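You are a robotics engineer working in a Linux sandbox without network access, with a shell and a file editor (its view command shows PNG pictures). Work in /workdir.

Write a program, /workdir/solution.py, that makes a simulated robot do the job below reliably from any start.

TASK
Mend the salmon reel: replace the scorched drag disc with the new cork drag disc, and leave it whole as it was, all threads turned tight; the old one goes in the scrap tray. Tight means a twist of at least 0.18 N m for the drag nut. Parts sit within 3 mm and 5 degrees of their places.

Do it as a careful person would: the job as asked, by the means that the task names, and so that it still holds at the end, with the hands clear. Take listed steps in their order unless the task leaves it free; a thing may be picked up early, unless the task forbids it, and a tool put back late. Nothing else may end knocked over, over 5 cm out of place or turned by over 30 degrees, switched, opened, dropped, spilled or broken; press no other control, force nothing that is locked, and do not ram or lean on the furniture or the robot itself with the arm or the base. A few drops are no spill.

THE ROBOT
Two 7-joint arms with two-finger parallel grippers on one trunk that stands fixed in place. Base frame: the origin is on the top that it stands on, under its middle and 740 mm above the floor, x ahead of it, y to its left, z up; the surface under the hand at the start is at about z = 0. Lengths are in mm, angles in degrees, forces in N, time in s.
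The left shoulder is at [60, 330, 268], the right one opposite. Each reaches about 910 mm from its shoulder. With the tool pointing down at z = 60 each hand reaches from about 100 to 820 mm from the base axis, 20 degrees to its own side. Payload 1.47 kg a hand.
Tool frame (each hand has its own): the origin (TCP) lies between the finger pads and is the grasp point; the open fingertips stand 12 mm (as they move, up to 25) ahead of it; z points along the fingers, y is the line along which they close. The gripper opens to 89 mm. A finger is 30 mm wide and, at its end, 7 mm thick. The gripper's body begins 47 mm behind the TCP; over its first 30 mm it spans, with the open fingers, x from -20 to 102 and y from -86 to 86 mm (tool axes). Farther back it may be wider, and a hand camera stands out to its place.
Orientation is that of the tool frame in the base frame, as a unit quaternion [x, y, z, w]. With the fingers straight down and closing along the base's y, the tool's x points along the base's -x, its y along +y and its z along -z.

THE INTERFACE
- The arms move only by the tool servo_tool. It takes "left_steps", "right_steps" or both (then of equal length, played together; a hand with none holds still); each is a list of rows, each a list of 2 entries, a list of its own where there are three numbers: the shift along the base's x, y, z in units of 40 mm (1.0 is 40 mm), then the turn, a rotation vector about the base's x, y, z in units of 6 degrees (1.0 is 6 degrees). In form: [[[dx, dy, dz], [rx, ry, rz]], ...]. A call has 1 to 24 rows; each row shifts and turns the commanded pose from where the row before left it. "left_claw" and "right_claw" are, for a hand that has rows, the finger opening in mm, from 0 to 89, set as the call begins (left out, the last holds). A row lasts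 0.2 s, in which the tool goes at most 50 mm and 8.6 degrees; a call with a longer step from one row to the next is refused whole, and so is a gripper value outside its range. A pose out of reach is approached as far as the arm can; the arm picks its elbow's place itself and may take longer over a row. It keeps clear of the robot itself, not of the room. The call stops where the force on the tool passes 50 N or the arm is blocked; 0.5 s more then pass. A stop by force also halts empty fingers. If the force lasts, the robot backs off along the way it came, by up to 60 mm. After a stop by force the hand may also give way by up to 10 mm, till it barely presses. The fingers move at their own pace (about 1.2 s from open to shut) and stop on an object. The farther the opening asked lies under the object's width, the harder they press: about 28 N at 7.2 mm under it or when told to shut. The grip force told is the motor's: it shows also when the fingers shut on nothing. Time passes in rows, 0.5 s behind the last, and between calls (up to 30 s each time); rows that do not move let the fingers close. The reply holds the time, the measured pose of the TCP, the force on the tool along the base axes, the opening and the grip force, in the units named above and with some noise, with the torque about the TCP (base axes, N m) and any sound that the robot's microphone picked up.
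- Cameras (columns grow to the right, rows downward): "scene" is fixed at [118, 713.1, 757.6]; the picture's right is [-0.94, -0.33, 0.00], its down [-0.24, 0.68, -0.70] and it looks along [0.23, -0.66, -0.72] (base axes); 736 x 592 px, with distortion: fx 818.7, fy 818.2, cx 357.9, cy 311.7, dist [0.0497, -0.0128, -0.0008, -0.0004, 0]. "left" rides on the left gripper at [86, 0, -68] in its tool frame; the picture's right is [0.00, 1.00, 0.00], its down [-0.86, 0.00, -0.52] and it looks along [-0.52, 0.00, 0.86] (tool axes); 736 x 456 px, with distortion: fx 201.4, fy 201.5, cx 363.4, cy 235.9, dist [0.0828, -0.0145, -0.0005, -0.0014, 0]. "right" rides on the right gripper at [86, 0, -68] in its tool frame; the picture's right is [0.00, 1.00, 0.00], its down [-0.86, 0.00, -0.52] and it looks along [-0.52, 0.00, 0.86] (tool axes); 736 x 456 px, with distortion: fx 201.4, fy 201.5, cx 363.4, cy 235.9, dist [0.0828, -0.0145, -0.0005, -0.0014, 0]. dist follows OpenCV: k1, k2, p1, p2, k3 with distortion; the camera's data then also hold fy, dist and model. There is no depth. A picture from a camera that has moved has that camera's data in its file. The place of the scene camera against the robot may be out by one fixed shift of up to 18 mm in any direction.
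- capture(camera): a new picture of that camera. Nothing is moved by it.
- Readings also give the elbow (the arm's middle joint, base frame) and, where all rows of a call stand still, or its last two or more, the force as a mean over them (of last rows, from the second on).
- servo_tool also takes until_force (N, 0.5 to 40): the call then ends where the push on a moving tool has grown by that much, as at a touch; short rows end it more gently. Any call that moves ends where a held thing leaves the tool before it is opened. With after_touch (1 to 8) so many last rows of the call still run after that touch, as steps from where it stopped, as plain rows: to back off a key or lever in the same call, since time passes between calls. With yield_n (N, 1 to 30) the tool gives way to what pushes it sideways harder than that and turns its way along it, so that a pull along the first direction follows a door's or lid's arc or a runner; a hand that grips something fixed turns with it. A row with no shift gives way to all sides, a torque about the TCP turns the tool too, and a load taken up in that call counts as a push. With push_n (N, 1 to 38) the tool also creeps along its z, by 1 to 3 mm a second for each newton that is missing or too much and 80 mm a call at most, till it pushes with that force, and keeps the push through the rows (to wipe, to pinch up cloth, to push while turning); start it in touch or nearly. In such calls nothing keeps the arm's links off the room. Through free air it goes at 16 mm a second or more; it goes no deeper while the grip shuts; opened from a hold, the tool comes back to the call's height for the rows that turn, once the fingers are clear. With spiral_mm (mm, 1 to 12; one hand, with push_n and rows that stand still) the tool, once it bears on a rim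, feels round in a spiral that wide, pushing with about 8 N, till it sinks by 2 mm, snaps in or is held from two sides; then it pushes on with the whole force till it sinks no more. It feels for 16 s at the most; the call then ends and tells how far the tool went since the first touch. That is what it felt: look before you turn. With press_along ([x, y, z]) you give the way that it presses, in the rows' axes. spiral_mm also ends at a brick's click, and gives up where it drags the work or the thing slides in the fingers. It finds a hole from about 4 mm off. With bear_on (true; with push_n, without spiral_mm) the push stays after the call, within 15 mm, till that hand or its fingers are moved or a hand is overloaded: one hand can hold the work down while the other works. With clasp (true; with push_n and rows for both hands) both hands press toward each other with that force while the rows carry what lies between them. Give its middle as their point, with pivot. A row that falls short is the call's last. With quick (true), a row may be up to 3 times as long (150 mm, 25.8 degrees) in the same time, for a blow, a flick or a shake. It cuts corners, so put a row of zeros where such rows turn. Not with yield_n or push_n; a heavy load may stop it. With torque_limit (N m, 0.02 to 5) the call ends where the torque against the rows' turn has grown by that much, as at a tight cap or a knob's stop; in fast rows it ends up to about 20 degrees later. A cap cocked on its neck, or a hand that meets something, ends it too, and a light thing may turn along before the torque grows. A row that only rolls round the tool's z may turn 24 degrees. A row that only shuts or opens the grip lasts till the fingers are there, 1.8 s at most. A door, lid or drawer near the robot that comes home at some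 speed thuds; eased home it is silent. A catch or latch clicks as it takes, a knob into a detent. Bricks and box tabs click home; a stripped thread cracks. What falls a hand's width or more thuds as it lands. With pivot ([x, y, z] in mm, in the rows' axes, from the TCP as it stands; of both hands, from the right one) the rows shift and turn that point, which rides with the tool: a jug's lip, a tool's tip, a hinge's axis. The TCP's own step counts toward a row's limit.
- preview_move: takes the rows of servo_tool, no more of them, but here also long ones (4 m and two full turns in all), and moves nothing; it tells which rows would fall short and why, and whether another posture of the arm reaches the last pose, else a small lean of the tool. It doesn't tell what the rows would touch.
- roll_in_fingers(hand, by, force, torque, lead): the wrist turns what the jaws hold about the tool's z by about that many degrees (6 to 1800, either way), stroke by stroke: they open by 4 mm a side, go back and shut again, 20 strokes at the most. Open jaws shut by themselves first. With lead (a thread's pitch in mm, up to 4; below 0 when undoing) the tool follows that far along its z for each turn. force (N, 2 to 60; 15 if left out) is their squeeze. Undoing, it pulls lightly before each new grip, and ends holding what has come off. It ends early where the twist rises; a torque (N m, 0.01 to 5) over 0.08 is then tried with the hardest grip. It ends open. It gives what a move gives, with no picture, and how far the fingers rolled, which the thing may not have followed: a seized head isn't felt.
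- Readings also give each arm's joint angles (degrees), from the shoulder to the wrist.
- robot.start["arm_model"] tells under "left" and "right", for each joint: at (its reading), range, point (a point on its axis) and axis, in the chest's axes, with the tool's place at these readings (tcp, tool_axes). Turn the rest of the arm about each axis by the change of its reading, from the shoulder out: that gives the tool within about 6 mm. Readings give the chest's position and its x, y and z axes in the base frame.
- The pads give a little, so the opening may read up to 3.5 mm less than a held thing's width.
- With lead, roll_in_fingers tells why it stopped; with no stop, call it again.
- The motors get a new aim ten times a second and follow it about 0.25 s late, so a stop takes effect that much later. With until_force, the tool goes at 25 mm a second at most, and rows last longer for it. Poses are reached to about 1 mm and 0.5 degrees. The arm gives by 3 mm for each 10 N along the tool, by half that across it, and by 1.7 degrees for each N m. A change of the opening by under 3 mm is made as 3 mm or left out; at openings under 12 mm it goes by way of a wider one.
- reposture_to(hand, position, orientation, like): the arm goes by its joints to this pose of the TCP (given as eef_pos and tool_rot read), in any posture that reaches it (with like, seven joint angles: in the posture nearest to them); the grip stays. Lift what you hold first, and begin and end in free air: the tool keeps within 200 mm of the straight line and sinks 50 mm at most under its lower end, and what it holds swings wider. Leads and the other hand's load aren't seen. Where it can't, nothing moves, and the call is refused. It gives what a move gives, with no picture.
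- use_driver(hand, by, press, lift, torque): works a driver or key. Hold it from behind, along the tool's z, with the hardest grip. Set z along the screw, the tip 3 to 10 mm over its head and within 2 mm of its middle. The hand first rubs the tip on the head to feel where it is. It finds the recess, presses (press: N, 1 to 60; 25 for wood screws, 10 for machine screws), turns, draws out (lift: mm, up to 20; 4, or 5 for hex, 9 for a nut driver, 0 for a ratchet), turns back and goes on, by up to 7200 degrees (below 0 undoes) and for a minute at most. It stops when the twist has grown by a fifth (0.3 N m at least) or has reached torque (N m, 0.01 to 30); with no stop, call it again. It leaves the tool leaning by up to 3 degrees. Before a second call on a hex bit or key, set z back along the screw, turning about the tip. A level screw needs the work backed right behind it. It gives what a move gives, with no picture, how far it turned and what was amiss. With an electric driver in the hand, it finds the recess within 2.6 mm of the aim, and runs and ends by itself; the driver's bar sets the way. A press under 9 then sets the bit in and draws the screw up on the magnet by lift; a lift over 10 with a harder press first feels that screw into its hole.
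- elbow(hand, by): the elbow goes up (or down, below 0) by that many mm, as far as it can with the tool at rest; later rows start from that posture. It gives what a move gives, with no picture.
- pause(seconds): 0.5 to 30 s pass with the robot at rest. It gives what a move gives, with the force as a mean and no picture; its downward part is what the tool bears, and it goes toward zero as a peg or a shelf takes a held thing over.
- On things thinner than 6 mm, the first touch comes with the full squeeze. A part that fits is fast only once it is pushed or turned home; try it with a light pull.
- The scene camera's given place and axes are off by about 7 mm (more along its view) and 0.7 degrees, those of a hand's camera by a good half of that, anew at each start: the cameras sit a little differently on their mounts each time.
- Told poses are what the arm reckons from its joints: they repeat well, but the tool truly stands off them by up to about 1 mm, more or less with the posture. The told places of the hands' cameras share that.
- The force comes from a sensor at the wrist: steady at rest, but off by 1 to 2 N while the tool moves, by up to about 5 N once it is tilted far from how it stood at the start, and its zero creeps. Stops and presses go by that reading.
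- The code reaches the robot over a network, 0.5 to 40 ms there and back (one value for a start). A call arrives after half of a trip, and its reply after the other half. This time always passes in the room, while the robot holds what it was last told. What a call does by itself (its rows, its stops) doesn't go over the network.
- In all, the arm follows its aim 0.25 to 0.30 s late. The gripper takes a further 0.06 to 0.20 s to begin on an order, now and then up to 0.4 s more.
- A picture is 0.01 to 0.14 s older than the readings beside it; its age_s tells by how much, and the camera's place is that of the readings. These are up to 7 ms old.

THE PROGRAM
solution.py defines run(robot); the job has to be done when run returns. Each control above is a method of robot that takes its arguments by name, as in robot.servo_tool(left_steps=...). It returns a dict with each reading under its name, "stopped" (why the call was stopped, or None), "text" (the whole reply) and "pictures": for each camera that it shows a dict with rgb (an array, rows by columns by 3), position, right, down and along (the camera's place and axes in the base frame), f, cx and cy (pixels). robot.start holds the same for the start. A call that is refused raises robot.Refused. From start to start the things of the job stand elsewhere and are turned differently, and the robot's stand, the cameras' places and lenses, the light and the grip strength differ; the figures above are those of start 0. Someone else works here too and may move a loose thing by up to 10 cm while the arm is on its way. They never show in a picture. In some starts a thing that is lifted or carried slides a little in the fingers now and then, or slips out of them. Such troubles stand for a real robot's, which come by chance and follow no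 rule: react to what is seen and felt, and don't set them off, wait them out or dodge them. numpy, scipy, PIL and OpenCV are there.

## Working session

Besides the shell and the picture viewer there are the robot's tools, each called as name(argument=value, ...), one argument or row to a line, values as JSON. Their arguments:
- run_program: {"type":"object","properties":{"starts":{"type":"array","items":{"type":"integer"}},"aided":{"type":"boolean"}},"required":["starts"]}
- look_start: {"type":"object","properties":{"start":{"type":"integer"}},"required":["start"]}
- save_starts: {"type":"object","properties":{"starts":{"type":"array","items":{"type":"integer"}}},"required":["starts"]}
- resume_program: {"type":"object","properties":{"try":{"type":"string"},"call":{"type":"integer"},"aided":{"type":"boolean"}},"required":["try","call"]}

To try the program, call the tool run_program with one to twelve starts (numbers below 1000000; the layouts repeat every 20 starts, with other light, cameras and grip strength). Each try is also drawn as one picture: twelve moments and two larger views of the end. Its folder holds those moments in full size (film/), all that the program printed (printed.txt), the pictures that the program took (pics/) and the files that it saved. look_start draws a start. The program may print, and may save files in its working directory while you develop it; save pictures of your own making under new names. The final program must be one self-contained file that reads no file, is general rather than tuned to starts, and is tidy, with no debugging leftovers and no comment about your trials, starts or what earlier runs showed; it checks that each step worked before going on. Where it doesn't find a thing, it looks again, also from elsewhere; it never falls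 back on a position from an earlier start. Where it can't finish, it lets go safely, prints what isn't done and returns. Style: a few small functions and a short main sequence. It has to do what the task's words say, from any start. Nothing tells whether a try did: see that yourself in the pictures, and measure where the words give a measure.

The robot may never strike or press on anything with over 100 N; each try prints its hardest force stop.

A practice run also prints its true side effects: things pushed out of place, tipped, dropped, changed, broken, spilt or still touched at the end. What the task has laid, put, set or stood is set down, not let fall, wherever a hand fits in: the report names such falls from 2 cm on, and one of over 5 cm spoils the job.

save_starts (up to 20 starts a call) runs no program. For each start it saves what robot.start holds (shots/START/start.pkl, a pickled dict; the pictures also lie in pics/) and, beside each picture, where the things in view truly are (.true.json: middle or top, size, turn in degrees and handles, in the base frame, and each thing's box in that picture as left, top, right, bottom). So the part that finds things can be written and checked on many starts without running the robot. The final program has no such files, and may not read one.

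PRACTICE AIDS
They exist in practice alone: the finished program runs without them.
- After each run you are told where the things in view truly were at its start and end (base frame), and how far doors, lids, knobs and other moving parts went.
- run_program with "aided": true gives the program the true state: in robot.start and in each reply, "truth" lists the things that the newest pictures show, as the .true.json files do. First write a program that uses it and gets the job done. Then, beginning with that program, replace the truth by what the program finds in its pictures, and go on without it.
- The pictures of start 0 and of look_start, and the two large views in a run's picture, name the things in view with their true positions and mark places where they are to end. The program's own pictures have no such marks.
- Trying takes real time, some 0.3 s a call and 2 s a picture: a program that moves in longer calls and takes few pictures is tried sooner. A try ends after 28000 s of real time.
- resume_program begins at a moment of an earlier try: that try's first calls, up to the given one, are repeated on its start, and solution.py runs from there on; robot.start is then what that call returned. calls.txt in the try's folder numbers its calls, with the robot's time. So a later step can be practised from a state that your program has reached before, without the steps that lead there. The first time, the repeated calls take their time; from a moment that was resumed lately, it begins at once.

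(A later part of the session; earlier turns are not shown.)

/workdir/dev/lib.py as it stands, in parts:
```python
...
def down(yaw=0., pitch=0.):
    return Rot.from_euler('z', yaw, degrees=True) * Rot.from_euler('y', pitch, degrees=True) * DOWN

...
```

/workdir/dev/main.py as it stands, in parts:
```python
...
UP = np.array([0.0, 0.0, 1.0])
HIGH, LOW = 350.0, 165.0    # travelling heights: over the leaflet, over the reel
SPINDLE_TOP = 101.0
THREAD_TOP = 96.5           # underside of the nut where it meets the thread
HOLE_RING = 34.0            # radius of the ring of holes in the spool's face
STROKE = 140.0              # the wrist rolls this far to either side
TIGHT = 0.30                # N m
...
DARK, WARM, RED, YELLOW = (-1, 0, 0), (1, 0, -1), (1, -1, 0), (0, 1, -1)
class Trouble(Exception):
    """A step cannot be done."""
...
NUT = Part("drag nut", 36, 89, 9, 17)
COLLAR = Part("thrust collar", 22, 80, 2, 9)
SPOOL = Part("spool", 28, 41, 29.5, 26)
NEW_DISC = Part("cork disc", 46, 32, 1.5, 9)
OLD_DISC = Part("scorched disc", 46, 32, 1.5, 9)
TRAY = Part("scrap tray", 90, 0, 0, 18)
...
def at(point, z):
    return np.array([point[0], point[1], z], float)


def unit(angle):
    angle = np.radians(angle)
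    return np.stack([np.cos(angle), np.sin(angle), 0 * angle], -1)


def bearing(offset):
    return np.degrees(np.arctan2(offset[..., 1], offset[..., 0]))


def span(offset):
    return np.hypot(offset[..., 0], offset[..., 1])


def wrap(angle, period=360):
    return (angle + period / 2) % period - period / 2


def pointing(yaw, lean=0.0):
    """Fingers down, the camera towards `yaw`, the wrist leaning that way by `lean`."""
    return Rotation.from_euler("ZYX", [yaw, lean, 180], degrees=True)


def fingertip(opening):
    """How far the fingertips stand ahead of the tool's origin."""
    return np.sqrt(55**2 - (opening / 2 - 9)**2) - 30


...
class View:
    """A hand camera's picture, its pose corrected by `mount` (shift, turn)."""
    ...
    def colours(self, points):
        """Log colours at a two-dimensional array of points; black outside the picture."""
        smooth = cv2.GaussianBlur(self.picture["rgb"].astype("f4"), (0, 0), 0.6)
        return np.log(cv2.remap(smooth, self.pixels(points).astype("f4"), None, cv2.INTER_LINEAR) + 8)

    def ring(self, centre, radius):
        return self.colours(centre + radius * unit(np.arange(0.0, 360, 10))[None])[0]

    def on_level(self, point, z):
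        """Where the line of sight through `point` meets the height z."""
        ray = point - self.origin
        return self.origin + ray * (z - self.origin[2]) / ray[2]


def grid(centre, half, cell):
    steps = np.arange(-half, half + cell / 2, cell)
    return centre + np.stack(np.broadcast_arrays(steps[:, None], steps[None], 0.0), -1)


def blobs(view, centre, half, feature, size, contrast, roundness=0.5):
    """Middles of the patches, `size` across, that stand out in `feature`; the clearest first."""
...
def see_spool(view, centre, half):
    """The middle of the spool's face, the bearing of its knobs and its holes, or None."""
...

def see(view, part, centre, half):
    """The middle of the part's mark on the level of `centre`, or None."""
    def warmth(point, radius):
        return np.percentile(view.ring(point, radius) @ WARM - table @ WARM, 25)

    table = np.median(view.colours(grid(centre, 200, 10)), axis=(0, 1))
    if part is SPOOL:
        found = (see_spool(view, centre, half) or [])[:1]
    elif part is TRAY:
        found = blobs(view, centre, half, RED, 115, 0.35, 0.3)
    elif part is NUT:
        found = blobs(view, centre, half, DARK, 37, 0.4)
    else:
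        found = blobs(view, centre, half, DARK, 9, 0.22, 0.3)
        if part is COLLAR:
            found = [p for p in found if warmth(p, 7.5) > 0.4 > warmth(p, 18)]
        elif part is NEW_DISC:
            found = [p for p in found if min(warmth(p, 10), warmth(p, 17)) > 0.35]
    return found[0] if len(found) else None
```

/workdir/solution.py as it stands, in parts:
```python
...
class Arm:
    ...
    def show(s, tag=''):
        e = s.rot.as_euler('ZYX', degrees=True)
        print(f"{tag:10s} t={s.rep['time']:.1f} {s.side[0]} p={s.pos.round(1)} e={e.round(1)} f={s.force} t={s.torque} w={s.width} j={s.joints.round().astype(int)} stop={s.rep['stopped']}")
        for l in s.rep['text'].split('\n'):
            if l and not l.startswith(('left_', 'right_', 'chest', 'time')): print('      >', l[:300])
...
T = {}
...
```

```bash
cd /workdir; python3 - <<'E'
s=open('dev/main.py').read()
s=s[:s.index('def see(view')]
s=s.replace('HIGH, LOW = 350.0, 165.0 ','HIGH, LOW = 370.0, 165.0 ')
s+='''def see(view, part, centre, half):
    """Where the part's mark may be on the level of `centre`; the likeliest place first."""
    def warmth(point, radius):
        return np.percentile((view.ring(point, radius) - table) @ WARM, 25)

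    if part is SPOOL:
        return list(see_spool(view, centre, half) or [])[:1]
    if part is TRAY:
        return blobs(view, centre, half, RED, 115, 0.35, 0.3)
    if part is NUT:
        return blobs(view, centre, half, DARK, 37, 0.4)
    table = np.median(view.colours(grid(at(view.origin, 0), 120, 10)), axis=(0, 1))
    bores = blobs(view, centre, half, DARK, 9, 0.22, 0.3)
    if part is COLLAR:
        return [p for p in bores if warmth(p, 7.5) > 0.4 > warmth(p, 18)]
    if part is NEW_DISC:
        return [p for p in bores if min(warmth(p, 10), warmth(p, 17)) > 0.35]
    return [p for p in bores if abs(warmth(p, 10)) < 0.3]


def bare_spot(view, wish, room, allowed):
    """The allowed place nearest to `wish` with `room` of bare table all round it."""
    points = grid(wish, 330, 3)
    image = cv2.GaussianBlur(view.colours(points), (0, 0), 1)
    edges = np.hypot(*np.gradient(image, axis=(0, 1))).max(-1) > 0.05
    dark = image[..., 1] < np.percentile(image[..., 1], 70) - 0.9
    clear = 3 * cv2.distanceTransform((~edges & ~dark).astype("u1"), cv2.DIST_L2, 5)
    spots = points[(clear > room) & allowed(points)]
    return spots[span(spots - wish).argmin()] if len(spots) else None


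# ------------------------------------------------------------------ moving

class Arm:
    def __init__(self, robot, side):
        self.robot, self.side = robot, side
        self.sign = 1 if side == "left" else -1
        self.base = np.array([60.0, 330.0 * self.sign, 0.0])
        self.mount = np.zeros(6)    # correction of the camera's pose
        self.reel = None            # the spindle's axis as this arm reckons it
        self.part = None            # what the fingers hold
        self.hold = None            # the middle of its underside, in the tool's frame
        self.read(robot.start)

    def read(self, reply):
        self.pos = np.array(reply[self.side + "_eef_pos"], float)
        self.rot = Rotation.from_quat(reply[self.side + "_tool_rot"])
        self.yaw, self.lean, _ = self.rot.as_euler("ZYX", degrees=True)
        self.force = np.array(reply[self.side + "_wrist_force"], float)
        self.twist = reply[self.side + "_torque"][2]
        self.opening = reply[self.side + "_grip_width"]
        self.joints = reply[self.side + "_joint angles"]
        return reply.get("stopped")

    def heading(self, point):
        return bearing(point - self.base)

    def roll(self):
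        return wrap(self.yaw - self.heading(self.pos))

    def rows(self, shift=0 * UP, turn=0 * UP, step=40, swing=8, rest=0, claw=None, **options):
        """Shift and turn evenly; tells why it was stopped, if it was."""
        count = int(np.ceil(max(np.linalg.norm(shift) / step, np.linalg.norm(turn) / swing, 1)))
        rows = [[list(shift / count / 40), list(turn / count / 6)]] * count + [[[0] * 3] * 2] * rest
        if claw is not None:
            options[self.side + "_claw"] = float(claw)
        for first in range(0, len(rows), 24):
            options[self.side + "_steps"] = rows[first:first + 24]
            stopped = self.read(self.robot.servo_tool(**options))
            if stopped:
                return stopped
        return None

    def move(self, goal, rot=None, **options):
        """In a straight line through free air."""
        turn = 0 * UP if rot is None else (rot * self.rot.inv()).as_rotvec(degrees=True)
        stopped = self.rows(goal - self.pos, turn, **options)
        if stopped or np.linalg.norm(goal - self.pos) > 6:
            raise Trouble(f"the {self.side} hand does not get to {goal.round()}")

    def feel(self, goal, force=3, step=2):
        """Slowly to `goal` or to a touch; tells how far it fell short."""
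        self.rows(goal - self.pos, step=step, until_force=force)
        return np.linalg.norm(goal - self.pos)

    def grip(self, opening):
        self.rows(claw=opening)

    def rise(self, z):
        if self.pos[2] < z - 5:
            self.move(at(self.pos, z))

    def posture(self, goal, roll, lean):
        """By the joints to a pose, with the elbow up and the wrist unwound."""
        heading = self.heading(goal)
        like = [-self.sign * heading, -20.0, 0.0, 110.0, 0.0, 80.0, self.sign * roll]
        stopped = self.read(self.robot.reposture_to(
            hand=self.side, position=list(goal), like=like,
            orientation=list(pointing(heading + roll, lean).as_quat())))
        if stopped:
            raise Trouble(f"the {self.side} arm is stopped on its way to {goal.round()}")

    def travel(self, goal, yaw, lean=0.0):
        """Up, across in legs that keep near the straight line, and down."""
        self.rise(goal[2])
        line = np.linspace(self.pos, at(goal, self.pos[2]), 101)
        swept = abs(self.heading(line) - self.heading(line[0]))
        rolls = np.linspace(self.roll(), wrap(yaw - self.heading(goal)), 101)
        legs = int(swept[-1] // 40) + 1
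        for i in np.searchsorted(swept, swept[-1] * np.arange(1, legs) / legs):
            reach = max(span(line[i] - self.base), 205)
            self.posture(at(self.base + reach * unit(self.heading(line[i])), line[i, 2]), rolls[i], 0)
        self.posture(line[-1], rolls[-1], lean)
        self.move(goal, pointing(yaw, lean))

    def facing(self, point):
        """Yaw and lean with which the hand gets down to `point`."""
        reach = span(point - self.base)
        if 175 < reach < 660:
            return -90.0 * self.sign, 0.0
        return self.heading(point), np.degrees(np.arcsin((np.clip(reach, 215, 645) - reach) / 247))

    def look(self):
        self.rows(rest=1)
        return View(self.robot.capture(camera=self.side)["pictures"][self.side], self.mount)

    def holds(self, part):
        """Whether the fingers are (still) stopped by this part."""
        if self.part is part and not -4 < self.opening - part.width < 2.5:
            self.part = None
        return self.part is part

    def close_on(self, part, underside):
        self.grip(part.width - 12)
        self.part, self.hold = part, self.rot.inv().apply(underside - self.pos)
        return self.holds(part)

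    def let_go(self, margin=12):
        self.grip(self.part.width + margin)
        self.part = None

    def take(self, part, underside):
        """From straight above, turned as the hand is; tells whether it has the part."""
        goal = underside + part.grip * UP - self.rot.apply(UP) * fingertip(part.width)
        self.move(goal + 26 * UP, claw=part.width + 16)
        if self.feel(goal, 4, 3) > 3.5:
            return False
        self.move(at(goal, max(goal[2], self.pos[2])))
        return self.close_on(part, underside)

    def carried_to(self, underside):
        """Where the tool is when the held part's underside is at this place."""
        return underside - self.rot.apply(self.hold)

    def set_down(self, place, margin=12):
        """Lower the held part till it bears, and let go; tells whether it got there."""
        goal = self.carried_to(place)
        self.move(goal + 24 * UP)
        self.feel(goal - 6 * UP)
        if not self.holds(self.part):
            return False
        self.let_go(margin)
        return True


# ------------------------------------------------------------------ the job

class Job:
    def __init__(self, robot):
        self.left, self.right = Arm(robot, "left"), Arm(robot, "right")
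        self.place = {}     # where each loose thing last lay: the middle of its underside
        self.spots = {}     # where the parts are put aside
        self.knobs = 90.0   # bearing of the spool's knobs
        self.waits = {self.left: np.array([320.0, 420.0, HIGH]),
                      self.right: np.array([320.0, -420.0, HIGH])}

    def stand_by(self, arm):
        if arm.pos[2] < HIGH - 20 and span(arm.pos - arm.base) > 560:
            arm.travel(at(arm.reel, arm.pos[2]), *arm.facing(arm.reel))
        arm.travel(self.waits[arm], 0)

    # Finding things

    def search(self, arm, part):
        """Look over the table until two lookouts agree on where the part is."""
        level = part.face + (part.seat if arm.reel is None and part is SPOOL else 0)
        level += 13 * (part is NEW_DISC)
        seen = []
        for x, y in (270, 130), (290, 300), (250, 20), (330, 450), (230, 220), (250, -100):
            arm.travel(np.array([x, y * arm.sign, HIGH]), 0)
            found = see(arm.look(), part, at(arm.pos, level) - [30, 0, 0], 420)
            for point in found:
                if any(span(point - other) < 18 for other in seen):
                    self.place[part] = point - part.face * UP
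                    return
            seen += found
        raise Trouble(f"the {part.name} is nowhere to be seen")

    def calibrate(self, arm):
        """Find the spindle's axis and the camera's true pose from the holes in the spool."""
        centre = at(self.place[SPOOL], SPOOL.seat + SPOOL.face)
        sights = []
        for roll, z in (0, 215), (-100, 175), (0, 145), (100, 175), (50, 200), (-50, 200), (0, 180):
            arm.travel(at(centre, z), arm.heading(centre) + roll)
            view = arm.look()
            found = see_spool(view, centre, 40)
            if found:
                centre, self.knobs, holes = found
                sights.append((view, view.pixels(holes), bearing(holes - centre)))
            if len(sights) == 4:
                break
        else:
            raise Trouble("the holes of the spool cannot be made out")

        def misfit(x):
            errors = [x[:3] / 20, x[3:6] / 2]
            for view, pixels, angles in sights:
                slots = self.knobs + 45 * np.round((angles - self.knobs) / 45) + x[8]
                holes = at(x[6:8], centre[2]) + HOLE_RING * unit(slots)
                errors.append((View(view.picture, x[:6]).pixels(holes) - pixels).ravel())
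            return np.concatenate(errors)

        fit = least_squares(misfit, np.r_[arm.mount, centre[:2], 0], loss="soft_l1", f_scale=0.2)
        if np.median(abs(fit.fun)) > 0.5:
            raise Trouble("the views of the spool do not agree")
        arm.mount, arm.reel = fit.x[:6], at(fit.x[6:8], 0)
        self.place[SPOOL] = at(arm.reel, SPOOL.seat)

    def survey(self):
        left, right = self.left, self.right
        for arm in left, right:
            arm.rise(HIGH)
        self.stand_by(right)
        self.search(left, SPOOL)
        self.calibrate(left)
        self.stand_by(left)
        self.calibrate(right)
        self.search(right, TRAY)
        self.waits[right][1] = min(-420, self.place[TRAY][1] - 250)
        self.stand_by(right)
        view = right.look()
        wish = at(self.place[TRAY], 0) + [30, -160, 0]

        def allowed(points):
            reach = span(points - right.base)
            free = (reach > 280) & (reach < 520) & (points[..., 1] < right.reel[1] - 200)
            for other in self.spots.values():
                free &= span(points - other) > 100
            return free

        for part, room in (SPOOL, 80), (NUT, 60), (COLLAR, 60):
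            self.spots[part] = bare_spot(view, wish, room, allowed)
            if self.spots[part] is None:
                raise Trouble(f"there is no room to put the {part.name} aside")

    def locate(self, arm, part):
        """Look at a loose part from two heights and end above it; tells whether it is there."""
        sights = []
        for z in 200, 90:
            mark = self.place[part] + part.face * UP
            yaw, lean = arm.facing(mark)
            above = mark + z * UP - 24 * pointing(yaw, lean).apply(UP) * [1, 1, 0]
            if not sights or span(above - arm.pos) > 25:
                arm.travel(at(above, max(above[2], LOW)), yaw, lean)
            arm.move(above, pointing(yaw, lean), claw=max(part.width + 16, 70))
            view = arm.look()
            found = see(view, part, mark, 12 if sights else 130)
            if not found:
                return False
            sights.append((view, min(found, key=lambda point: span(point - mark))))
            self.place[part] = sights[-1][1] - part.face * UP
        (far, a), (near, b) = sights
        levels = np.array([0.0, 13.0] if part is NEW_DISC else [0.0]) + part.face
        gaps = [span(far.on_level(a, z) - near.on_level(b, z)) for z in levels]
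        mark = near.on_level(b, levels[np.argmin(gaps)])
        self.place[part] = mark - part.face * UP
        if part is SPOOL:
            self.knobs = (see_spool(near, mark, 12) or (mark, self.knobs))[1]
        return min(gaps) < 6

    # Handling parts

    def spool_yaw(self, point):
        """The yaw at which the fingers go down between the spool's knobs."""
        middle = np.clip(90, self.right.heading(point) - 75, self.right.heading(point) + 75)
        return middle + wrap(self.knobs - middle, 180)

    def fetch(self, arm, part):
        for _ in range(5):
            if part not in self.place or not self.locate(arm, part):
                arm.rise(LOW)
                self.search(arm, part)
                continue
            place = self.place[part]
            if part is SPOOL:
                arm.rows(turn=(wrap(self.spool_yaw(place) - arm.heading(place)) - arm.roll()) * UP, swing=20)
            if part is NUT:     # a first grip, crosswise, sets it in the middle of the hand
                across = -np.copysign(90, arm.roll()) * UP
                arm.rows(turn=across, swing=20)
                if arm.take(part, place):
                    place = arm.pos + arm.rot.apply(arm.hold * [1, 0, 1])
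                    arm.let_go(16)
                arm.rise(70)
                arm.rows(turn=-across, swing=20)
            arm.take(part, place)
            arm.rise(LOW)
            if arm.holds(part):
                return
        raise Trouble(f"the {part.name} cannot be picked up")

    def put_aside(self, arm, part):
        spot = self.spots[part]
        arm.travel(at(spot, LOW), *arm.facing(spot))
        if arm.holds(part):
            arm.set_down(spot)
        self.place[part] = spot
        arm.rise(LOW)

    def lift_off(self, arm, part, yaw):
        """Draw a part up off the spindle."""
        for _ in range(3):
            arm.travel(at(arm.reel, LOW), yaw)
            if arm.take(part, at(arm.reel, part.seat)):
                arm.feel(arm.carried_to(at(arm.reel, SPINDLE_TOP + 14)), 15, 5)
                if arm.holds(part):
                    return arm.rise(LOW)
            arm.grip(part.width + 16)
        raise Trouble(f"the {part.name} does not come off")

    def slide_on(self, arm, part, seat):
        """Bring the held part down over the spindle; tells whether it reached `seat`."""
        entry, home = (arm.carried_to(at(arm.reel, z)) for z in (SPINDLE_TOP, seat))
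        arm.move(entry + 8 * UP)
        arm.move(entry + 6 * UP)
        arm.feel(entry - 7 * UP, 3, 1.5)
        if arm.pos[2] > entry[2] - 2.3 and arm.holds(part):
            arm.rows(rest=1, push_n=8, spiral_mm=5, press_along=[0, 0, -1])
        if arm.pos[2] > entry[2] - 2.3:
            return False
        for force in 7, 12, 18:
            if arm.pos[2] < home[2] + 2:
                break
            arm.feel(at(arm.pos, home[2] - 3) + 0.15 * arm.force * [1, 1, 0], force, 3)
        return arm.pos[2] < home[2] + 3 and arm.holds(part)

    def fit(self, arm, part, seat):
        """Fetch a part and bring it down on the spindle as far as `seat`."""
        for _ in range(4):
            self.fetch(arm, part)
            yaw = arm.heading(arm.reel) + STROKE if part is NUT else -90 * arm.sign
            arm.travel(at(arm.reel, LOW + 10), yaw, arm.lean)
            if arm.holds(part) and self.slide_on(arm, part, seat):
                return
            arm.rise(LOW)
            if arm.holds(part):
                self.put_aside(arm, part)
        raise Trouble(f"the {part.name} does not go onto the spindle")

    # The nut

    def regrip_nut(self, roll):
        """Open, wind the wrist back to `roll` and take the nut again."""
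        arm = self.right
        z = NUT.seat + 12 + fingertip(NUT.width)
        arm.grip(NUT.width + 14)
        arm.rows(turn=(roll - arm.roll()) * UP, swing=23.5)
        if abs(arm.joints[2]) > 25:
            arm.read(arm.robot.elbow(hand=arm.side, by=100))
        arm.move(at(arm.reel, z), pointing(arm.heading(arm.reel) + roll))
        if not arm.close_on(NUT, at(arm.reel, THREAD_TOP)):
            raise Trouble("the drag nut is not between the fingers")

    def unscrew(self):
        arm = self.right
        for _ in range(16):
            self.regrip_nut(-STROKE)
            start = arm.pos[2]
            arm.rows(turn=2 * STROKE * UP, swing=23.5, push_n=4, press_along=[0, 0, 1])
            if arm.pos[2] > start + 2.2 and arm.feel(arm.pos + 15 * UP, 7, 1.5) < 4 and arm.holds(NUT):
                return arm.rise(LOW)
        raise Trouble("the drag nut does not come off")

    def screw_down(self):
        """Run the nut down and pull it tight; tells whether it got tight."""
        arm = self.right
        for _ in range(24):
            if arm.roll() < 30 - STROKE:
                self.regrip_nut(STROKE)
            turn = -(arm.roll() + STROKE) * UP
            if arm.rows(turn=turn, swing=12, push_n=4, torque_limit=0.1):
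                for step in range(10):
                    arm.rows(turn=-2.5 * UP, rest=3)
                    if arm.twist > TIGHT:
                        return True
                    if step > 2 and arm.twist < 0.07:
                        break
        return False

    def nut_top(self):
        """Feel how high the nut stands."""
        arm = self.right
        arm.let_go(14)
        arm.move(at(arm.reel, LOW - 10))
        arm.grip(14)
        arm.feel(at(arm.reel, 128), 3, 1.5)
        top = arm.pos[2] - fingertip(14)
        arm.rise(LOW)
        return top

    # The steps

    def remove_nut(self):
        arm = self.right
        arm.travel(at(arm.reel, LOW), arm.heading(arm.reel) - STROKE)
        arm.move(at(arm.reel, 142), claw=NUT.width + 16)
        if arm.feel(at(arm.reel, 126), 4, 3) > 4:
            raise Trouble("the fingers do not get round the drag nut")
        self.unscrew()
        self.put_aside(arm, NUT)

    def remove_collar(self):
        self.lift_off(self.right, COLLAR, 90)
        self.put_aside(self.right, COLLAR)

    def remove_spool(self):
        """Lift the spool, and pull the old disc from its underside if it clings there."""
        left, right = self.left, self.right
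        right.travel(at(right.reel, LOW), 90)
        found = see_spool(right.look(), at(right.reel, SPOOL.seat + SPOOL.face), 12)
        self.knobs = found[1] if found else self.knobs
        self.lift_off(right, SPOOL, self.spool_yaw(right.reel))
        for arm, y in (right, -50), (left, 130):
            arm.travel(np.array([350, y, HIGH + 20]), 0)
            arm.move(arm.pos, Rotation.from_euler("x", 90 * arm.sign, degrees=True), swing=6)
        underside = right.pos + right.rot.apply(right.hold)
        left.move(underside + [0, 38, 0], claw=OLD_DISC.width + 14)
        left.feel(underside + [0, 14, 0])
        left.move(left.pos + [0, 3, 0])
        left.close_on(OLD_DISC, left.pos - [0, 25, 0])
        left.feel(left.pos + [0, 15, 0], 25)
        left.move(at(left.pos + [0, 90, 0], left.pos[2]))
        for arm in left, right:
            arm.move(arm.pos, pointing(0), swing=6)
        right.travel(at(right.reel, LOW + 10), 90)
        self.put_aside(right, SPOOL)
        self.stand_by(right)

    def scrap_old_disc(self):
        arm = self.left
        arm.travel(at(arm.reel, 200), -90)
        if not arm.holds(OLD_DISC):
            self.lift_off(arm, OLD_DISC, -90)
        for _ in range(3):
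            tray = self.place[TRAY]
            arm.travel(at(tray, 200), *arm.facing(tray))
            found = see(arm.look(), TRAY, at(tray, TRAY.face), 130)
            if not found:
                raise Trouble("the scrap tray is gone")
            self.place[TRAY] = at(found[0], 0)
            if span(found[0] - tray) < 15:
                break
        if not arm.holds(OLD_DISC) or not arm.set_down(at(self.place[TRAY], 4), 5):
            raise Trouble("the scorched disc was lost on the way")
        arm.rise(LOW)
        if not see(arm.look(), OLD_DISC, at(self.place[TRAY], 4 + OLD_DISC.face), 30):
            print("The scorched disc cannot be made out in the tray.")
        arm.travel(at(arm.reel, LOW), -90)

    def fit_new_disc(self):
        self.fit(self.left, NEW_DISC, NEW_DISC.seat)
        self.left.let_go()
        self.stand_by(self.left)

    def refit(self, part):
        self.fit(self.right, part, part.seat)
        self.right.let_go()
        self.right.rise(LOW)

    def refit_nut(self):
        self.fit(self.right, NUT, THREAD_TOP)
        if not self.screw_down():
            raise Trouble("the drag nut does not get tight")
        if abs(self.nut_top() - NUT.seat - 23) > 2.5:
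            raise Trouble("the drag nut is tight but not at its place")

    def withdraw(self):
        """Set down whatever is still held, and take the hands clear."""
        for arm in self.left, self.right:
            try:
                if arm.part and arm.holds(arm.part):
                    arm.feel(at(arm.pos, 20), 4, 4)
                    arm.let_go()
                arm.rise(260)
            except (Trouble, arm.robot.Refused) as trouble:
                print(f"The {arm.side} hand is not clear: {trouble}")


def run(robot):
    job = Job(robot)
    steps = [
        ("find the reel and the tray", job.survey),
        ("take off the drag nut", job.remove_nut),
        ("take off the thrust collar", job.remove_collar),
        ("take off the spool", job.remove_spool),
        ("put the scorched disc in the tray", job.scrap_old_disc),
        ("fit the cork disc", job.fit_new_disc),
        ("put back the spool", lambda: job.refit(SPOOL)),
        ("put back the thrust collar", lambda: job.refit(COLLAR)),
        ("screw the drag nut tight", job.refit_nut),
    ]
    for done, (_, step) in enumerate(steps):
        try:
            step()
        except (Trouble, robot.Refused) as trouble:
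            print(f"Stopped: {trouble}. Not done: {'; '.join(name for name, _ in steps[done:])}.")
            break
    else:
        print("The reel is mended.")
    job.withdraw()
'''
open('dev/main.py','w').write(s)
E
cat > dev/hook.py <<'E'


# ===== development hook =====
import pickle, sys, traceback
np.set_printoptions(suppress=True, precision=1, linewidth=250)
_run = run
class Proxy:
    def __init__(s, robot):
        s.r = robot; s.start = robot.start; s.Refused = robot.Refused; s.n = 0; s.T = {}
    def __getattr__(s, name):
        def call(**kw):
            f = sys._getframe(1); names = []
            while f and f.f_code.co_name != 'run':
                if f.f_code.co_name not in ('rows', '<lambda>'): names.append(f.f_code.co_name)
                f = f.f_back
            tag = '/'.join(names[::-1][-3:])
            try: rep = getattr(s.r, name)(**kw)
            except s.Refused as e:
                print('REFUSED', tag, name, kw, e); raise
            s.n += 1
            side = kw.get('hand') or kw.get('camera') or ('left' if 'left_steps' in kw else 'right')
            if name == 'capture':
                p = dict(rep['pictures'][side]); p['rgb'] = cv2.imencode('.png', p['rgb'])[1]
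                arm = getattr(s.job, side, None)
                pickle.dump({'pic': p, 'truth': rep.get('truth'), 'mount': arm and arm.mount, 'pos': arm and arm.pos, 'rot': arm and arm.rot.as_quat()}, open(f"{s.n:03d}_{side[0]}_{names[::-1][-2] if len(names)>1 else ''}.pkl", 'wb'))
                print(f'{s.n:3d} PIC {tag}')
            else:
                e = Rotation.from_quat(rep[side + '_tool_rot']).as_euler('ZYX', degrees=True)
                st = (rep['stopped'] or '').split('): ')[-1][:40]
                print(f"{s.n:3d} {rep['time']:5.0f} {side[0]} {tag:34s} {np.array(rep[side+'_eef_pos'])} e{e[:2]} f{np.array(rep[side+'_wrist_force'])} t{rep[side+'_torque'][2]} w{rep[side+'_grip_width']} j{np.round(rep[side+'_joint angles']).astype(int).tolist()} {st}")
                for l in rep['text'].split('\n'):
                    if l and not l.startswith(('left_', 'right_', 'chest', 'time', 'stopped')) and 'joints allow' not in l: print('      >', l[:250])
            for t in rep.get('truth') or []:
                if 'centre' in t and name == 'capture':
                    c = np.r_[t['centre'], t['tilt']]
                    if t['name'] not in s.T or np.abs(s.T[t['name']] - c).max() > 1.5:
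                        print('      TRUTH', t['name'], c[:3], 'yaw', t['yaw'], 'tilt', t['tilt']); s.T[t['name']] = c
            return rep
        return call
def _watch(cls, name, show):
    old = getattr(cls, name)
    def new(self, *a, **k):
        r = old(self, *a, **k); print('   ==', name, show(self, r, *a)); return r
    setattr(cls, name, new)
_watch(Job, 'calibrate', lambda j, r, arm: (arm.mount.round(2).tolist(), arm.reel.round(2).tolist(), j.knobs))
_watch(Job, 'search', lambda j, r, arm, p: (p.name, j.place.get(p)))
_watch(Job, 'locate', lambda j, r, arm, p: (p.name, r, j.place.get(p)))
_watch(Job, 'survey', lambda j, r: {k.name: v for k, v in j.spots.items()})
_watch(Job, 'slide_on', lambda j, r, arm, p, seat: (p.name, r, (arm.pos + arm.rot.apply(arm.hold) - at(arm.reel, seat))))
_watch(Job, 'nut_top', lambda j, r: r)
_init = Job.__init__
def _init2(self, robot): _init(self, robot); robot.job = self
Job.__init__ = _init2
_move = Arm.move
def _move2(self, goal, *a, **k):
    _move(self, goal, *a, **k)
    f = sys._getframe(1).f_code.co_name
    if self.part is not None and (f == 'travel' or f == 'rise' and self.pos[2] < 200): self.robot.capture(camera=self.side)
if HELD_PICS: Arm.move = _move2
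def run(robot):
    _run(Proxy(robot))
E
cat > dev/b.sh <<'E'
#!/bin/sh
# build: main + hook (+ extra)
cd /workdir; (cat dev/main.py; echo "HELD_PICS = ${HELD:-1}"; cat dev/hook.py $1) > solution.py; python3 -c "import ast;ast.parse(open('/workdir/solution.py').read())"
E
chmod +x dev/b.sh; dev/b.sh
```

```text
(no output)
```

run_program(
  starts=[11],
  aided=true,
)

```text
start 11: the program ran to its end; ended at 60 s after 53 calls; force stops 0; side effects: none; picture: runs/014_start11/film.png
truly, at the start (base frame, mm): cork drag disc middle [235.0, 441.0, 18.0], turned -104.0 degrees; reel spool middle [160.0, 150.0, 64.0], turned -90.0 degrees; thrust collar middle [160.0, 150.0, 84.0], turned -90.0 degrees; drag nut middle [160.0, 150.0, 101.0], turned -90.0 degrees; reel scrap top [230.0, -160.0, 4.0], turned -90.0 degrees; reel leaflet middle [399.0, 216.0, 133.0], turned -89.0 degrees; scrap tray middle [230.0, -160.0, 11.0], turned -90.0 degrees; disc rest middle [235.0, 441.0, 7.0], turned -104.0 degrees
truly, at the end (base frame, mm): cork drag disc middle [235.0, 441.0, 18.0], turned -104.0 degrees; reel spool middle [160.0, 150.0, 64.0], turned -90.0 degrees; thrust collar middle [160.0, 150.0, 84.0], turned -90.0 degrees; drag nut middle [160.0, 150.0, 101.0], turned -90.0 degrees; reel scrap top [230.0, -160.0, 4.0], turned -90.0 degrees; reel leaflet middle [399.0, 216.0, 133.0], turned -89.0 degrees; disc rest middle [235.0, 441.0, 7.0], turned -104.0 degrees; scrap tray middle [230.0, -160.0, 11.0], turned -90.0 degrees
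2, -52, 0, 133, 1, 99, 28] 
 39    44 l stand_by/travel/posture            [263.  303.1 370.6] e[2.4 0.2] f[ 0.1 -0.2 -0.2] t-0.01 w88.7 j[7, -52, 0, 133, 0, 99, 10] 
 40    46 l stand_by/travel/posture            [320.4 420.3 370.7] e[0.2 0.1] f[ 0.   0.  -0.1] t-0.01 w88.7 j[-18, -38, -1, 127, 0, 92, -18] 
 41    46 l travel/_move2/move                 [319.5 419.3 369.6] e[-0.3 -0.3] f[-0.1  0.  -0.1] t-0.01 w88.7 j[-18, -39, -1, 127, 0, 91, -19] 
 42    48 r calibrate/travel/posture           [ 280.1 -276.7  369.9] e[27.8 -0.1] f[-0.3  0.2 -0.1] t0.02 w88.7 j[13, -48, 0, 132, 0, 96, -14] 
 43    49 r calibrate/travel/posture           [ 241.  -140.1  370.4] e[55.8  0.1] f[ 0.   0.3 -0.3] t0.01 w88.7 j[47, -41, 0, 128, 0, 93, -9] 
 44    52 r calibrate/travel/posture           [160.8 148.8 369.8] e[78.1  0.1] f[-0.4  0.5 -0.1] t0.01 w88.7 j[72, 3, 6, 90, 0, 87, 0] 
 45    53 r travel/_move2/move                 [159.3 149.6 216. ] e[78.6  0.1] f[-0.1  0.4  0.1] t-0.01 w88.7 j[71, 4, 8, 114, -1, 62, 0] 
 46    55 r new/calibrate/look                 [158.4 150.1 215.4] e[78.6  0.1] f[-0.1  0.2 -0.3] t0.0 w88.7 j[71, 5, 8, 114, -1, 62, 0] 
 47 PIC new/calibrate/look
 48    57 r calibrate/travel/posture           [163.  153.7 214.9] e[-21.9  -0.1] f[-0.1  0.2 -0.1] t0.01 w88.7 j[71, 5, 7, 113, -1, 62, 101] 
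 49    58 r travel/_move2/move                 [163.5 153.2 175.3] e[-22.4   0. ] f[-0.3  0.5 -0.5] t0.01 w88.7 j[78, 8, 0, 116, 0, 56, 100] 
 50    59 r new/calibrate/look                 [163.6 153.2 175.3] e[-22.4   0.1] f[-0.3  0.7 -0.3] t0.01 w88.7 j[78, 8, 0, 116, 0, 56, 100] 
 51 PIC new/calibrate/look
REFUSED calibrate/travel/posture reposture_to {'hand': 'right', 'position': [np.float64(161.73246337938392), np.float64(146.23787233550252), np.float64(175.3)], 'like': [np.float64(77.94188519843723), -20.0, 0.0, 110.0, 0.0, 80.0, np.float64(-0.0)], 'orientation': [np.float64(0.7774650196499835), np.float64(0.62892618264837), np.float64(3.85106218240145e-17), np.float64(4.760600238816932e-17)]} it found no way there; nothing moved
Stopped: it found no way there; nothing moved. Not done: find the reel and the tray; take off the drag nut; take off the thrust collar; take off the spool; put the scorched disc in the tray; fit the cork disc; put back the spool; put back the thrust collar; screw the drag nut tight.
 52    60 r rise/_move2/move                   [163.4 153.2 260.3] e[-22.4   0.1] f[-0.2  0.2  0. ] t0.0 w88.7 j[77, 4, 1, 107, 0, 69, 100]
```

```bash
cd /workdir; cut -c1-200 runs/014_start11/printed.txt
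```

```text
  1     1 r rise/_move2/move                   [389.6  37.9 369.2] e[-179.9    0. ] f[-0.2  0.  -0.8] t-0.01 w88.7 j[43, 4, 6, 89, 0, 87, -132] 
  2     3 r stand_by/travel/posture            [ 343.9 -260.1  368.8] e[72.2  0. ] f[ 0.2  0.1 -0.5] t0.01 w88.7 j[14, -35, 0, 125, 0, 90, -58] 
  3     5 r stand_by/travel/posture            [ 319.6 -420.6  369. ] e[-0.2  0.1] f[-0.3  0.  -0.5] t0.0 w88.7 j[-18, -38, -1, 127, 0, 92, -19] 
  4     5 r travel/_move2/move                 [ 320.6 -419.3  370.1] e[0. 0.] f[ 0.2  0.  -0.2] t0.0 w88.7 j[-18, -39, 0, 127, -1, 91, -18] 
  5    11 l search/travel/posture              [310.3 245.8 371.1] e[88.4 -0.2] f[-0.1  0.   0. ] t0.0 w88.7 j[15, -41, 2, 128, 1, 92, 105] 
  6    13 l search/travel/posture              [270.1 130.3 371. ] e[-0.3  0.1] f[ 0.  -0.2  0.1] t0.0 w88.7 j[41, -36, 1, 125, 1, 91, 42] 
  7    14 l travel/_move2/move                 [270.  130.2 369.7] e[ 0.5 -0.2] f[-0.1 -0.2  0.2] t0.0 w88.7 j[41, -36, 2, 125, 1, 90, 43] 
  8    14 l new/search/look                    [270.  130.2 369.9] e[ 0.5 -0.2] f[-0.2 -0.3  0.2] t0.0 w88.7 j[41, -36, 2, 125, 1, 90, 43] 
  9 PIC new/search/look
      TRUTH cork drag disc [235. 441.  18.] yaw -104.0 tilt 0
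      TRUTH reel spool [160. 150.  64.] yaw -90.0 tilt 0
      TRUTH thrust collar [160. 150.  84.] yaw -90.0 tilt 0
      TRUTH drag nut [160. 150. 101.] yaw -90.0 tilt 0
      TRUTH reel leaflet [399. 216. 133.] yaw -89.0 tilt 0
 10    16 l search/travel/posture              [290.3 300.4 370.1] e[-0.1 -0.1] f[ 0.1 -0.1 -0.2] t0.0 w88.7 j[7, -47, 0, 131, 0, 95, 7] 
 11    17 l travel/_move2/move                 [290.1 299.8 369.9] e[-0.1 -0.1] f[ 0.1 -0.1 -0.2] t-0.01 w88.7 j[7, -47, 0, 131, 0, 95, 7] 
 12    18 l new/search/look                    [290.1 299.8 369.9] e[-0.1 -0.1] f[-0.1 -0.2 -0.2] t-0.01 w88.7 j[7, -47, 0, 131, 0, 95, 7] 
 13 PIC new/search/look
      TRUTH disc rest [235. 441.   7.] yaw -104.0 tilt 0
   == search ('spool', array([154.2, 139.5,  41. ]))
 14    19 l calibrate/travel/posture           [225.5 208.9 370.2] e[-32.8  -0.1] f[ 0.   0.1 -0.2] t0.01 w88.7 j[35, -52, 0, 134, 0, 98, 3] 
 15    21 l calibrate/travel/posture           [153.7 139.5 369.7] e[-63.8  -0. ] f[ 0.2 -0.2  0.3] t0.0 w88.7 j[62, -51, 1, 133, 1, 98, -1] 
 16    22 l travel/_move2/move                 [154.3 139.4 215.3] e[-63.5   0.1] f[-0.4 -0.2  0.1] t-0.01 w88.7 j[62, -56, 2, 161, 1, 75, -1] 
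 17    23 l new/calibrate/look                 [154.2 139.8 215.4] e[-63.5   0. ] f[-0.1 -0.1  0.2] t0.0 w88.7 j[62, -56, 2, 161, 2, 75, -1] 
 18 PIC new/calibrate/look
      TRUTH scrap tray [ 230. -160.   11.] yaw -90.0 tilt 0
 19    25 l calibrate/travel/posture           [154.9 150.1 215. ] e[-162.2    0. ] f[-0.3  0.3 -0.3] t-0.02 w88.7 j[87, -62, -19, 161, -17, 80, -82] 
 20    26 l travel/_move2/move                 [155.2 149.5 174.6] e[-162.2    0. ] f[0.1 0.  0.1] t-0.01 w88.7 j[85, -61, -21, 167, -19, 73, -82] 
 21    27 l new/calibrate/look                 [155.1 149.5 175. ] e[-162.2    0. ] f[ 0.1 -0.1  0.1] t0.0 w88.7 j[85, -61, -21, 167, -19, 73, -82] 
 22 PIC new/calibrate/look
 23    29 l calibrate/travel/posture           [161.  154.9 174.6] e[-60.2  -0.1] f[ 0.  -0.1  0.1] t0.0 w88.7 j[13, -74, 39, 166, 38, 86, -38] 
 24    30 l travel/_move2/move                 [161.4 155.  145.3] e[-60.1   0.2] f[-0.2 -0.2  0.1] t0.0 w88.7 j[15, -73, 44, 169, 42, 81, -37] 
 25    31 l new/calibrate/look                 [161.3 155.1 145.5] e[-60.3   0. ] f[-0.2 -0.1  0. ] t0.0 w88.7 j[15, -73, 44, 169, 42, 81, -37] 
 26 PIC new/calibrate/look
 27    32 l rise/_move2/move                   [160.7 154.1 175.1] e[-60.3  -0.1] f[ 0.2  0.2 -0.3] t-0.01 w88.7 j[13, -74, 39, 165, 38, 86, -38] 
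 28    34 l calibrate/travel/posture           [161.  154.  175.2] e[39.9  0.1] f[0. 0. 0.] t-0.01 w88.7 j[12, -75, 40, 165, 39, 87, 61] 
 29    35 l travel/_move2/move                 [161.  155.1 175.2] e[39.8  0.2] f[ 0.1 -0.4 -0.1] t-0.01 w88.7 j[12, -75, 40, 165, 38, 87, 61] 
 30    36 l new/calibrate/look                 [161.  155.  175.1] e[39.8  0.2] f[ 0.1  0.  -0.1] t-0.01 w88.7 j[12, -75, 40, 165, 38, 87, 61] 
 31 PIC new/calibrate/look
 32    37 l rise/_move2/move                   [161.4 155.7 200. ] e[39.8  0.2] f[ 0.3 -0.3  0.2] t-0.01 w88.7 j[10, -74, 36, 162, 35, 90, 61] 
 33    39 l calibrate/travel/posture           [160.9 144.1 199.8] e[-11.8   0.2] f[-0.1  0.   0.1] t-0.01 w88.7 j[14, -70, 36, 161, 34, 86, 13] 
 34    39 l travel/_move2/move                 [160.7 144.3 199.6] e[-11.1  -0.3] f[ 0.   0.  -0.1] t-0.01 w88.7 j[14, -71, 36, 161, 34, 86, 14] 
 35    40 l new/calibrate/look                 [160.7 144.2 199.7] e[-11.1  -0.3] f[ 0.1  0.  -0.1] t-0.01 w88.7 j[14, -71, 36, 161, 34, 86, 14] 
 36 PIC new/calibrate/look
   == calibrate ([-3.18, -3.98, 8.55, -0.13, -0.29, -0.27], [159.73, 149.58, 0.0], np.float64(89.3848107652405))
 37    42 l rise/_move2/move                   [160.4 143.8 370.7] e[-11.1  -0.3] f[-0.3  0.2 -0.2] t-0.01 w88.7 j[8, -61, 24, 131, 22, 106, 15] 
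 38    43 l stand_by/travel/posture            [230.4 216.3 370.8] e[-4.9  0.3] f[-0.2 -0.2 -0.1] t-0.01 w88.7 j[32, -52, 0, 133, 1, 99, 28] 
 39    44 l stand_by/travel/posture            [263.  303.1 370.6] e[2.4 0.2] f[ 0.1 -0.2 -0.2] t-0.01 w88.7 j[7, -52, 0, 133, 0, 99, 10] 
 40    46 l stand_by/travel/posture            [320.4 420.3 370.7] e[0.2 0.1] f[ 0.   0.  -0.1] t-0.01 w88.7 j[-18, -38, -1, 127, 0, 92, -18] 
 41    46 l travel/_move2/move                 [319.5 419.3 369.6] e[-0.3 -0.3] f[-0.1  0.  -0.1] t-0.01 w88.7 j[-18, -39, -1, 127, 0, 91, -19] 
 42    48 r calibrate/travel/posture           [ 280.1 -276.7  369.9] e[27.8 -0.1] f[-0.3  0.2 -0.1] t0.02 w88.7 j[13, -48, 0, 132, 0, 96, -14] 
 43    49 r calibrate/travel/posture           [ 241.  -140.1  370.4] e[55.8  0.1] f[ 0.   0.3 -0.3] t0.01 w88.7 j[47, -41, 0, 128, 0, 93, -9] 
 44    52 r calibrate/travel/posture           [160.8 148.8 369.8] e[78.1  0.1] f[-0.4  0.5 -0.1] t0.01 w88.7 j[72, 3, 6, 90, 0, 87, 0] 
 45    53 r travel/_move2/move                 [159.3 149.6 216. ] e[78.6  0.1] f[-0.1  0.4  0.1] t-0.01 w88.7 j[71, 4, 8, 114, -1, 62, 0] 
 46    55 r new/calibrate/look                 [158.4 150.1 215.4] e[78.6  0.1] f[-0.1  0.2 -0.3] t0.0 w88.7 j[71, 5, 8, 114, -1, 62, 0] 
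 47 PIC new/calibrate/look
 48    57 r calibrate/travel/posture           [163.  153.7 214.9] e[-21.9  -0.1] f[-0.1  0.2 -0.1] t0.01 w88.7 j[71, 5, 7, 113, -1, 62, 101] 
 49    58 r travel/_move2/move                 [163.5 153.2 175.3] e[-22.4   0. ] f[-0.3  0.5 -0.5] t0.01 w88.7 j[78, 8, 0, 116, 0, 56, 100] 
 50    59 r new/calibrate/look                 [163.6 153.2 175.3] e[-22.4   0.1] f[-0.3  0.7 -0.3] t0.01 w88.7 j[78, 8, 0, 116, 0, 56, 100] 
 51 PIC new/calibrate/look
REFUSED calibrate/travel/posture reposture_to {'hand': 'right', 'position': [np.float64(161.73246337938392), np.float64(146.23787233550252), np.float64(175.3)], 'like': [np.float64(77.94188519843723),
Stopped: it found no way there; nothing moved. Not done: find the reel and the tray; take off the drag nut; take off the thrust collar; take off the spool; put the scorched disc in the tray; fit the c
 52    60 r rise/_move2/move                   [163.4 153.2 260.3] e[-22.4   0.1] f[-0.2  0.2  0. ] t0.0 w88.7 j[77, 4, 1, 107, 0, 69, 100] 
```

```bash
cd /workdir; python3 - <<'E'
s=open('dev/main.py').read()
a=s.index('    def posture(self'); b=s.index('    def facing(self')
s=s[:a]+'''    def lift_elbow(self):
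        if abs(self.joints[2]) > 20:
            self.read(self.robot.elbow(hand=self.side, by=150))

    def travel(self, goal, yaw, lean=0.0):
        """Up, across and down, keeping off the arm's own base and the wrist off its stops."""
        self.rise(goal[2])
        line = np.linspace(self.pos, at(goal, self.pos[2]), 101)
        headings = self.heading(line)
        rolls = np.linspace(self.roll(), wrap(yaw - headings[-1]), 101)
        swept = abs(headings - headings[0])
        legs = int(swept[-1] // 45) + 1
        for i in [*np.searchsorted(swept, swept[-1] * np.arange(1, legs) / legs), 100]:
            reach = max(span(line[i] - self.base), 215 * (i < 100))
            via = at(self.base + reach * unit(headings[i]), line[i, 2])
            turn = headings[i] + rolls[i] - self.heading(self.pos) - self.roll()
            if abs(turn) > 90:
                self.rows(turn=(rolls[i] - self.roll()) * UP, swing=20)
            self.move(via, pointing(headings[i] + rolls[i], lean * (i == 100)))
            self.lift_elbow()
        self.move(goal, pointing(yaw, lean))

'''+s[b:]
s=s.replace('''        return wrap(self.yaw - self.heading(self.pos))
''','''        """How far the wrist is rolled from having the camera face outwards."""
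        wrist = self.sign * self.joints[6]
        return wrist + wrap(self.yaw - self.heading(self.pos) - wrist)
''')
s=s.replace('''        if abs(arm.joints[2]) > 25:
            arm.read(arm.robot.elbow(hand=arm.side, by=100))
''','''        arm.lift_elbow()
''')
open('dev/main.py','w').write(s)
E
cat > dev/x1.py <<'E'
def run(robot):
    j = Job(Proxy(robot)); L, R = j.left, j.right
    j.survey()
    R.travel(at(R.reel, LOW), 90)
    for g in ([0,0,-10],[5,-3,0],[0,0,-20]):
        goal = at(R.reel, LOW) + g
        R.move(goal); print('ERR', (R.pos-goal).round(2))
        for k in range(2): R.rows(rest=1); print('ERR rest', (R.pos-goal).round(2))
        for k in range(3): R.move(goal); print('ERR', (R.pos-goal).round(2))
    R.rise(LOW)
    R.travel(at(j.spots[SPOOL], LOW), 90); R.move(at(R.pos, 54)); R.rise(LOW)
    R.travel(at(R.reel, LOW), 90)
    j.stand_by(R)
    j.search(L, NEW_DISC); j.locate(L, NEW_DISC)
E
dev/b.sh dev/x1.py
```

```text
(no output)
```

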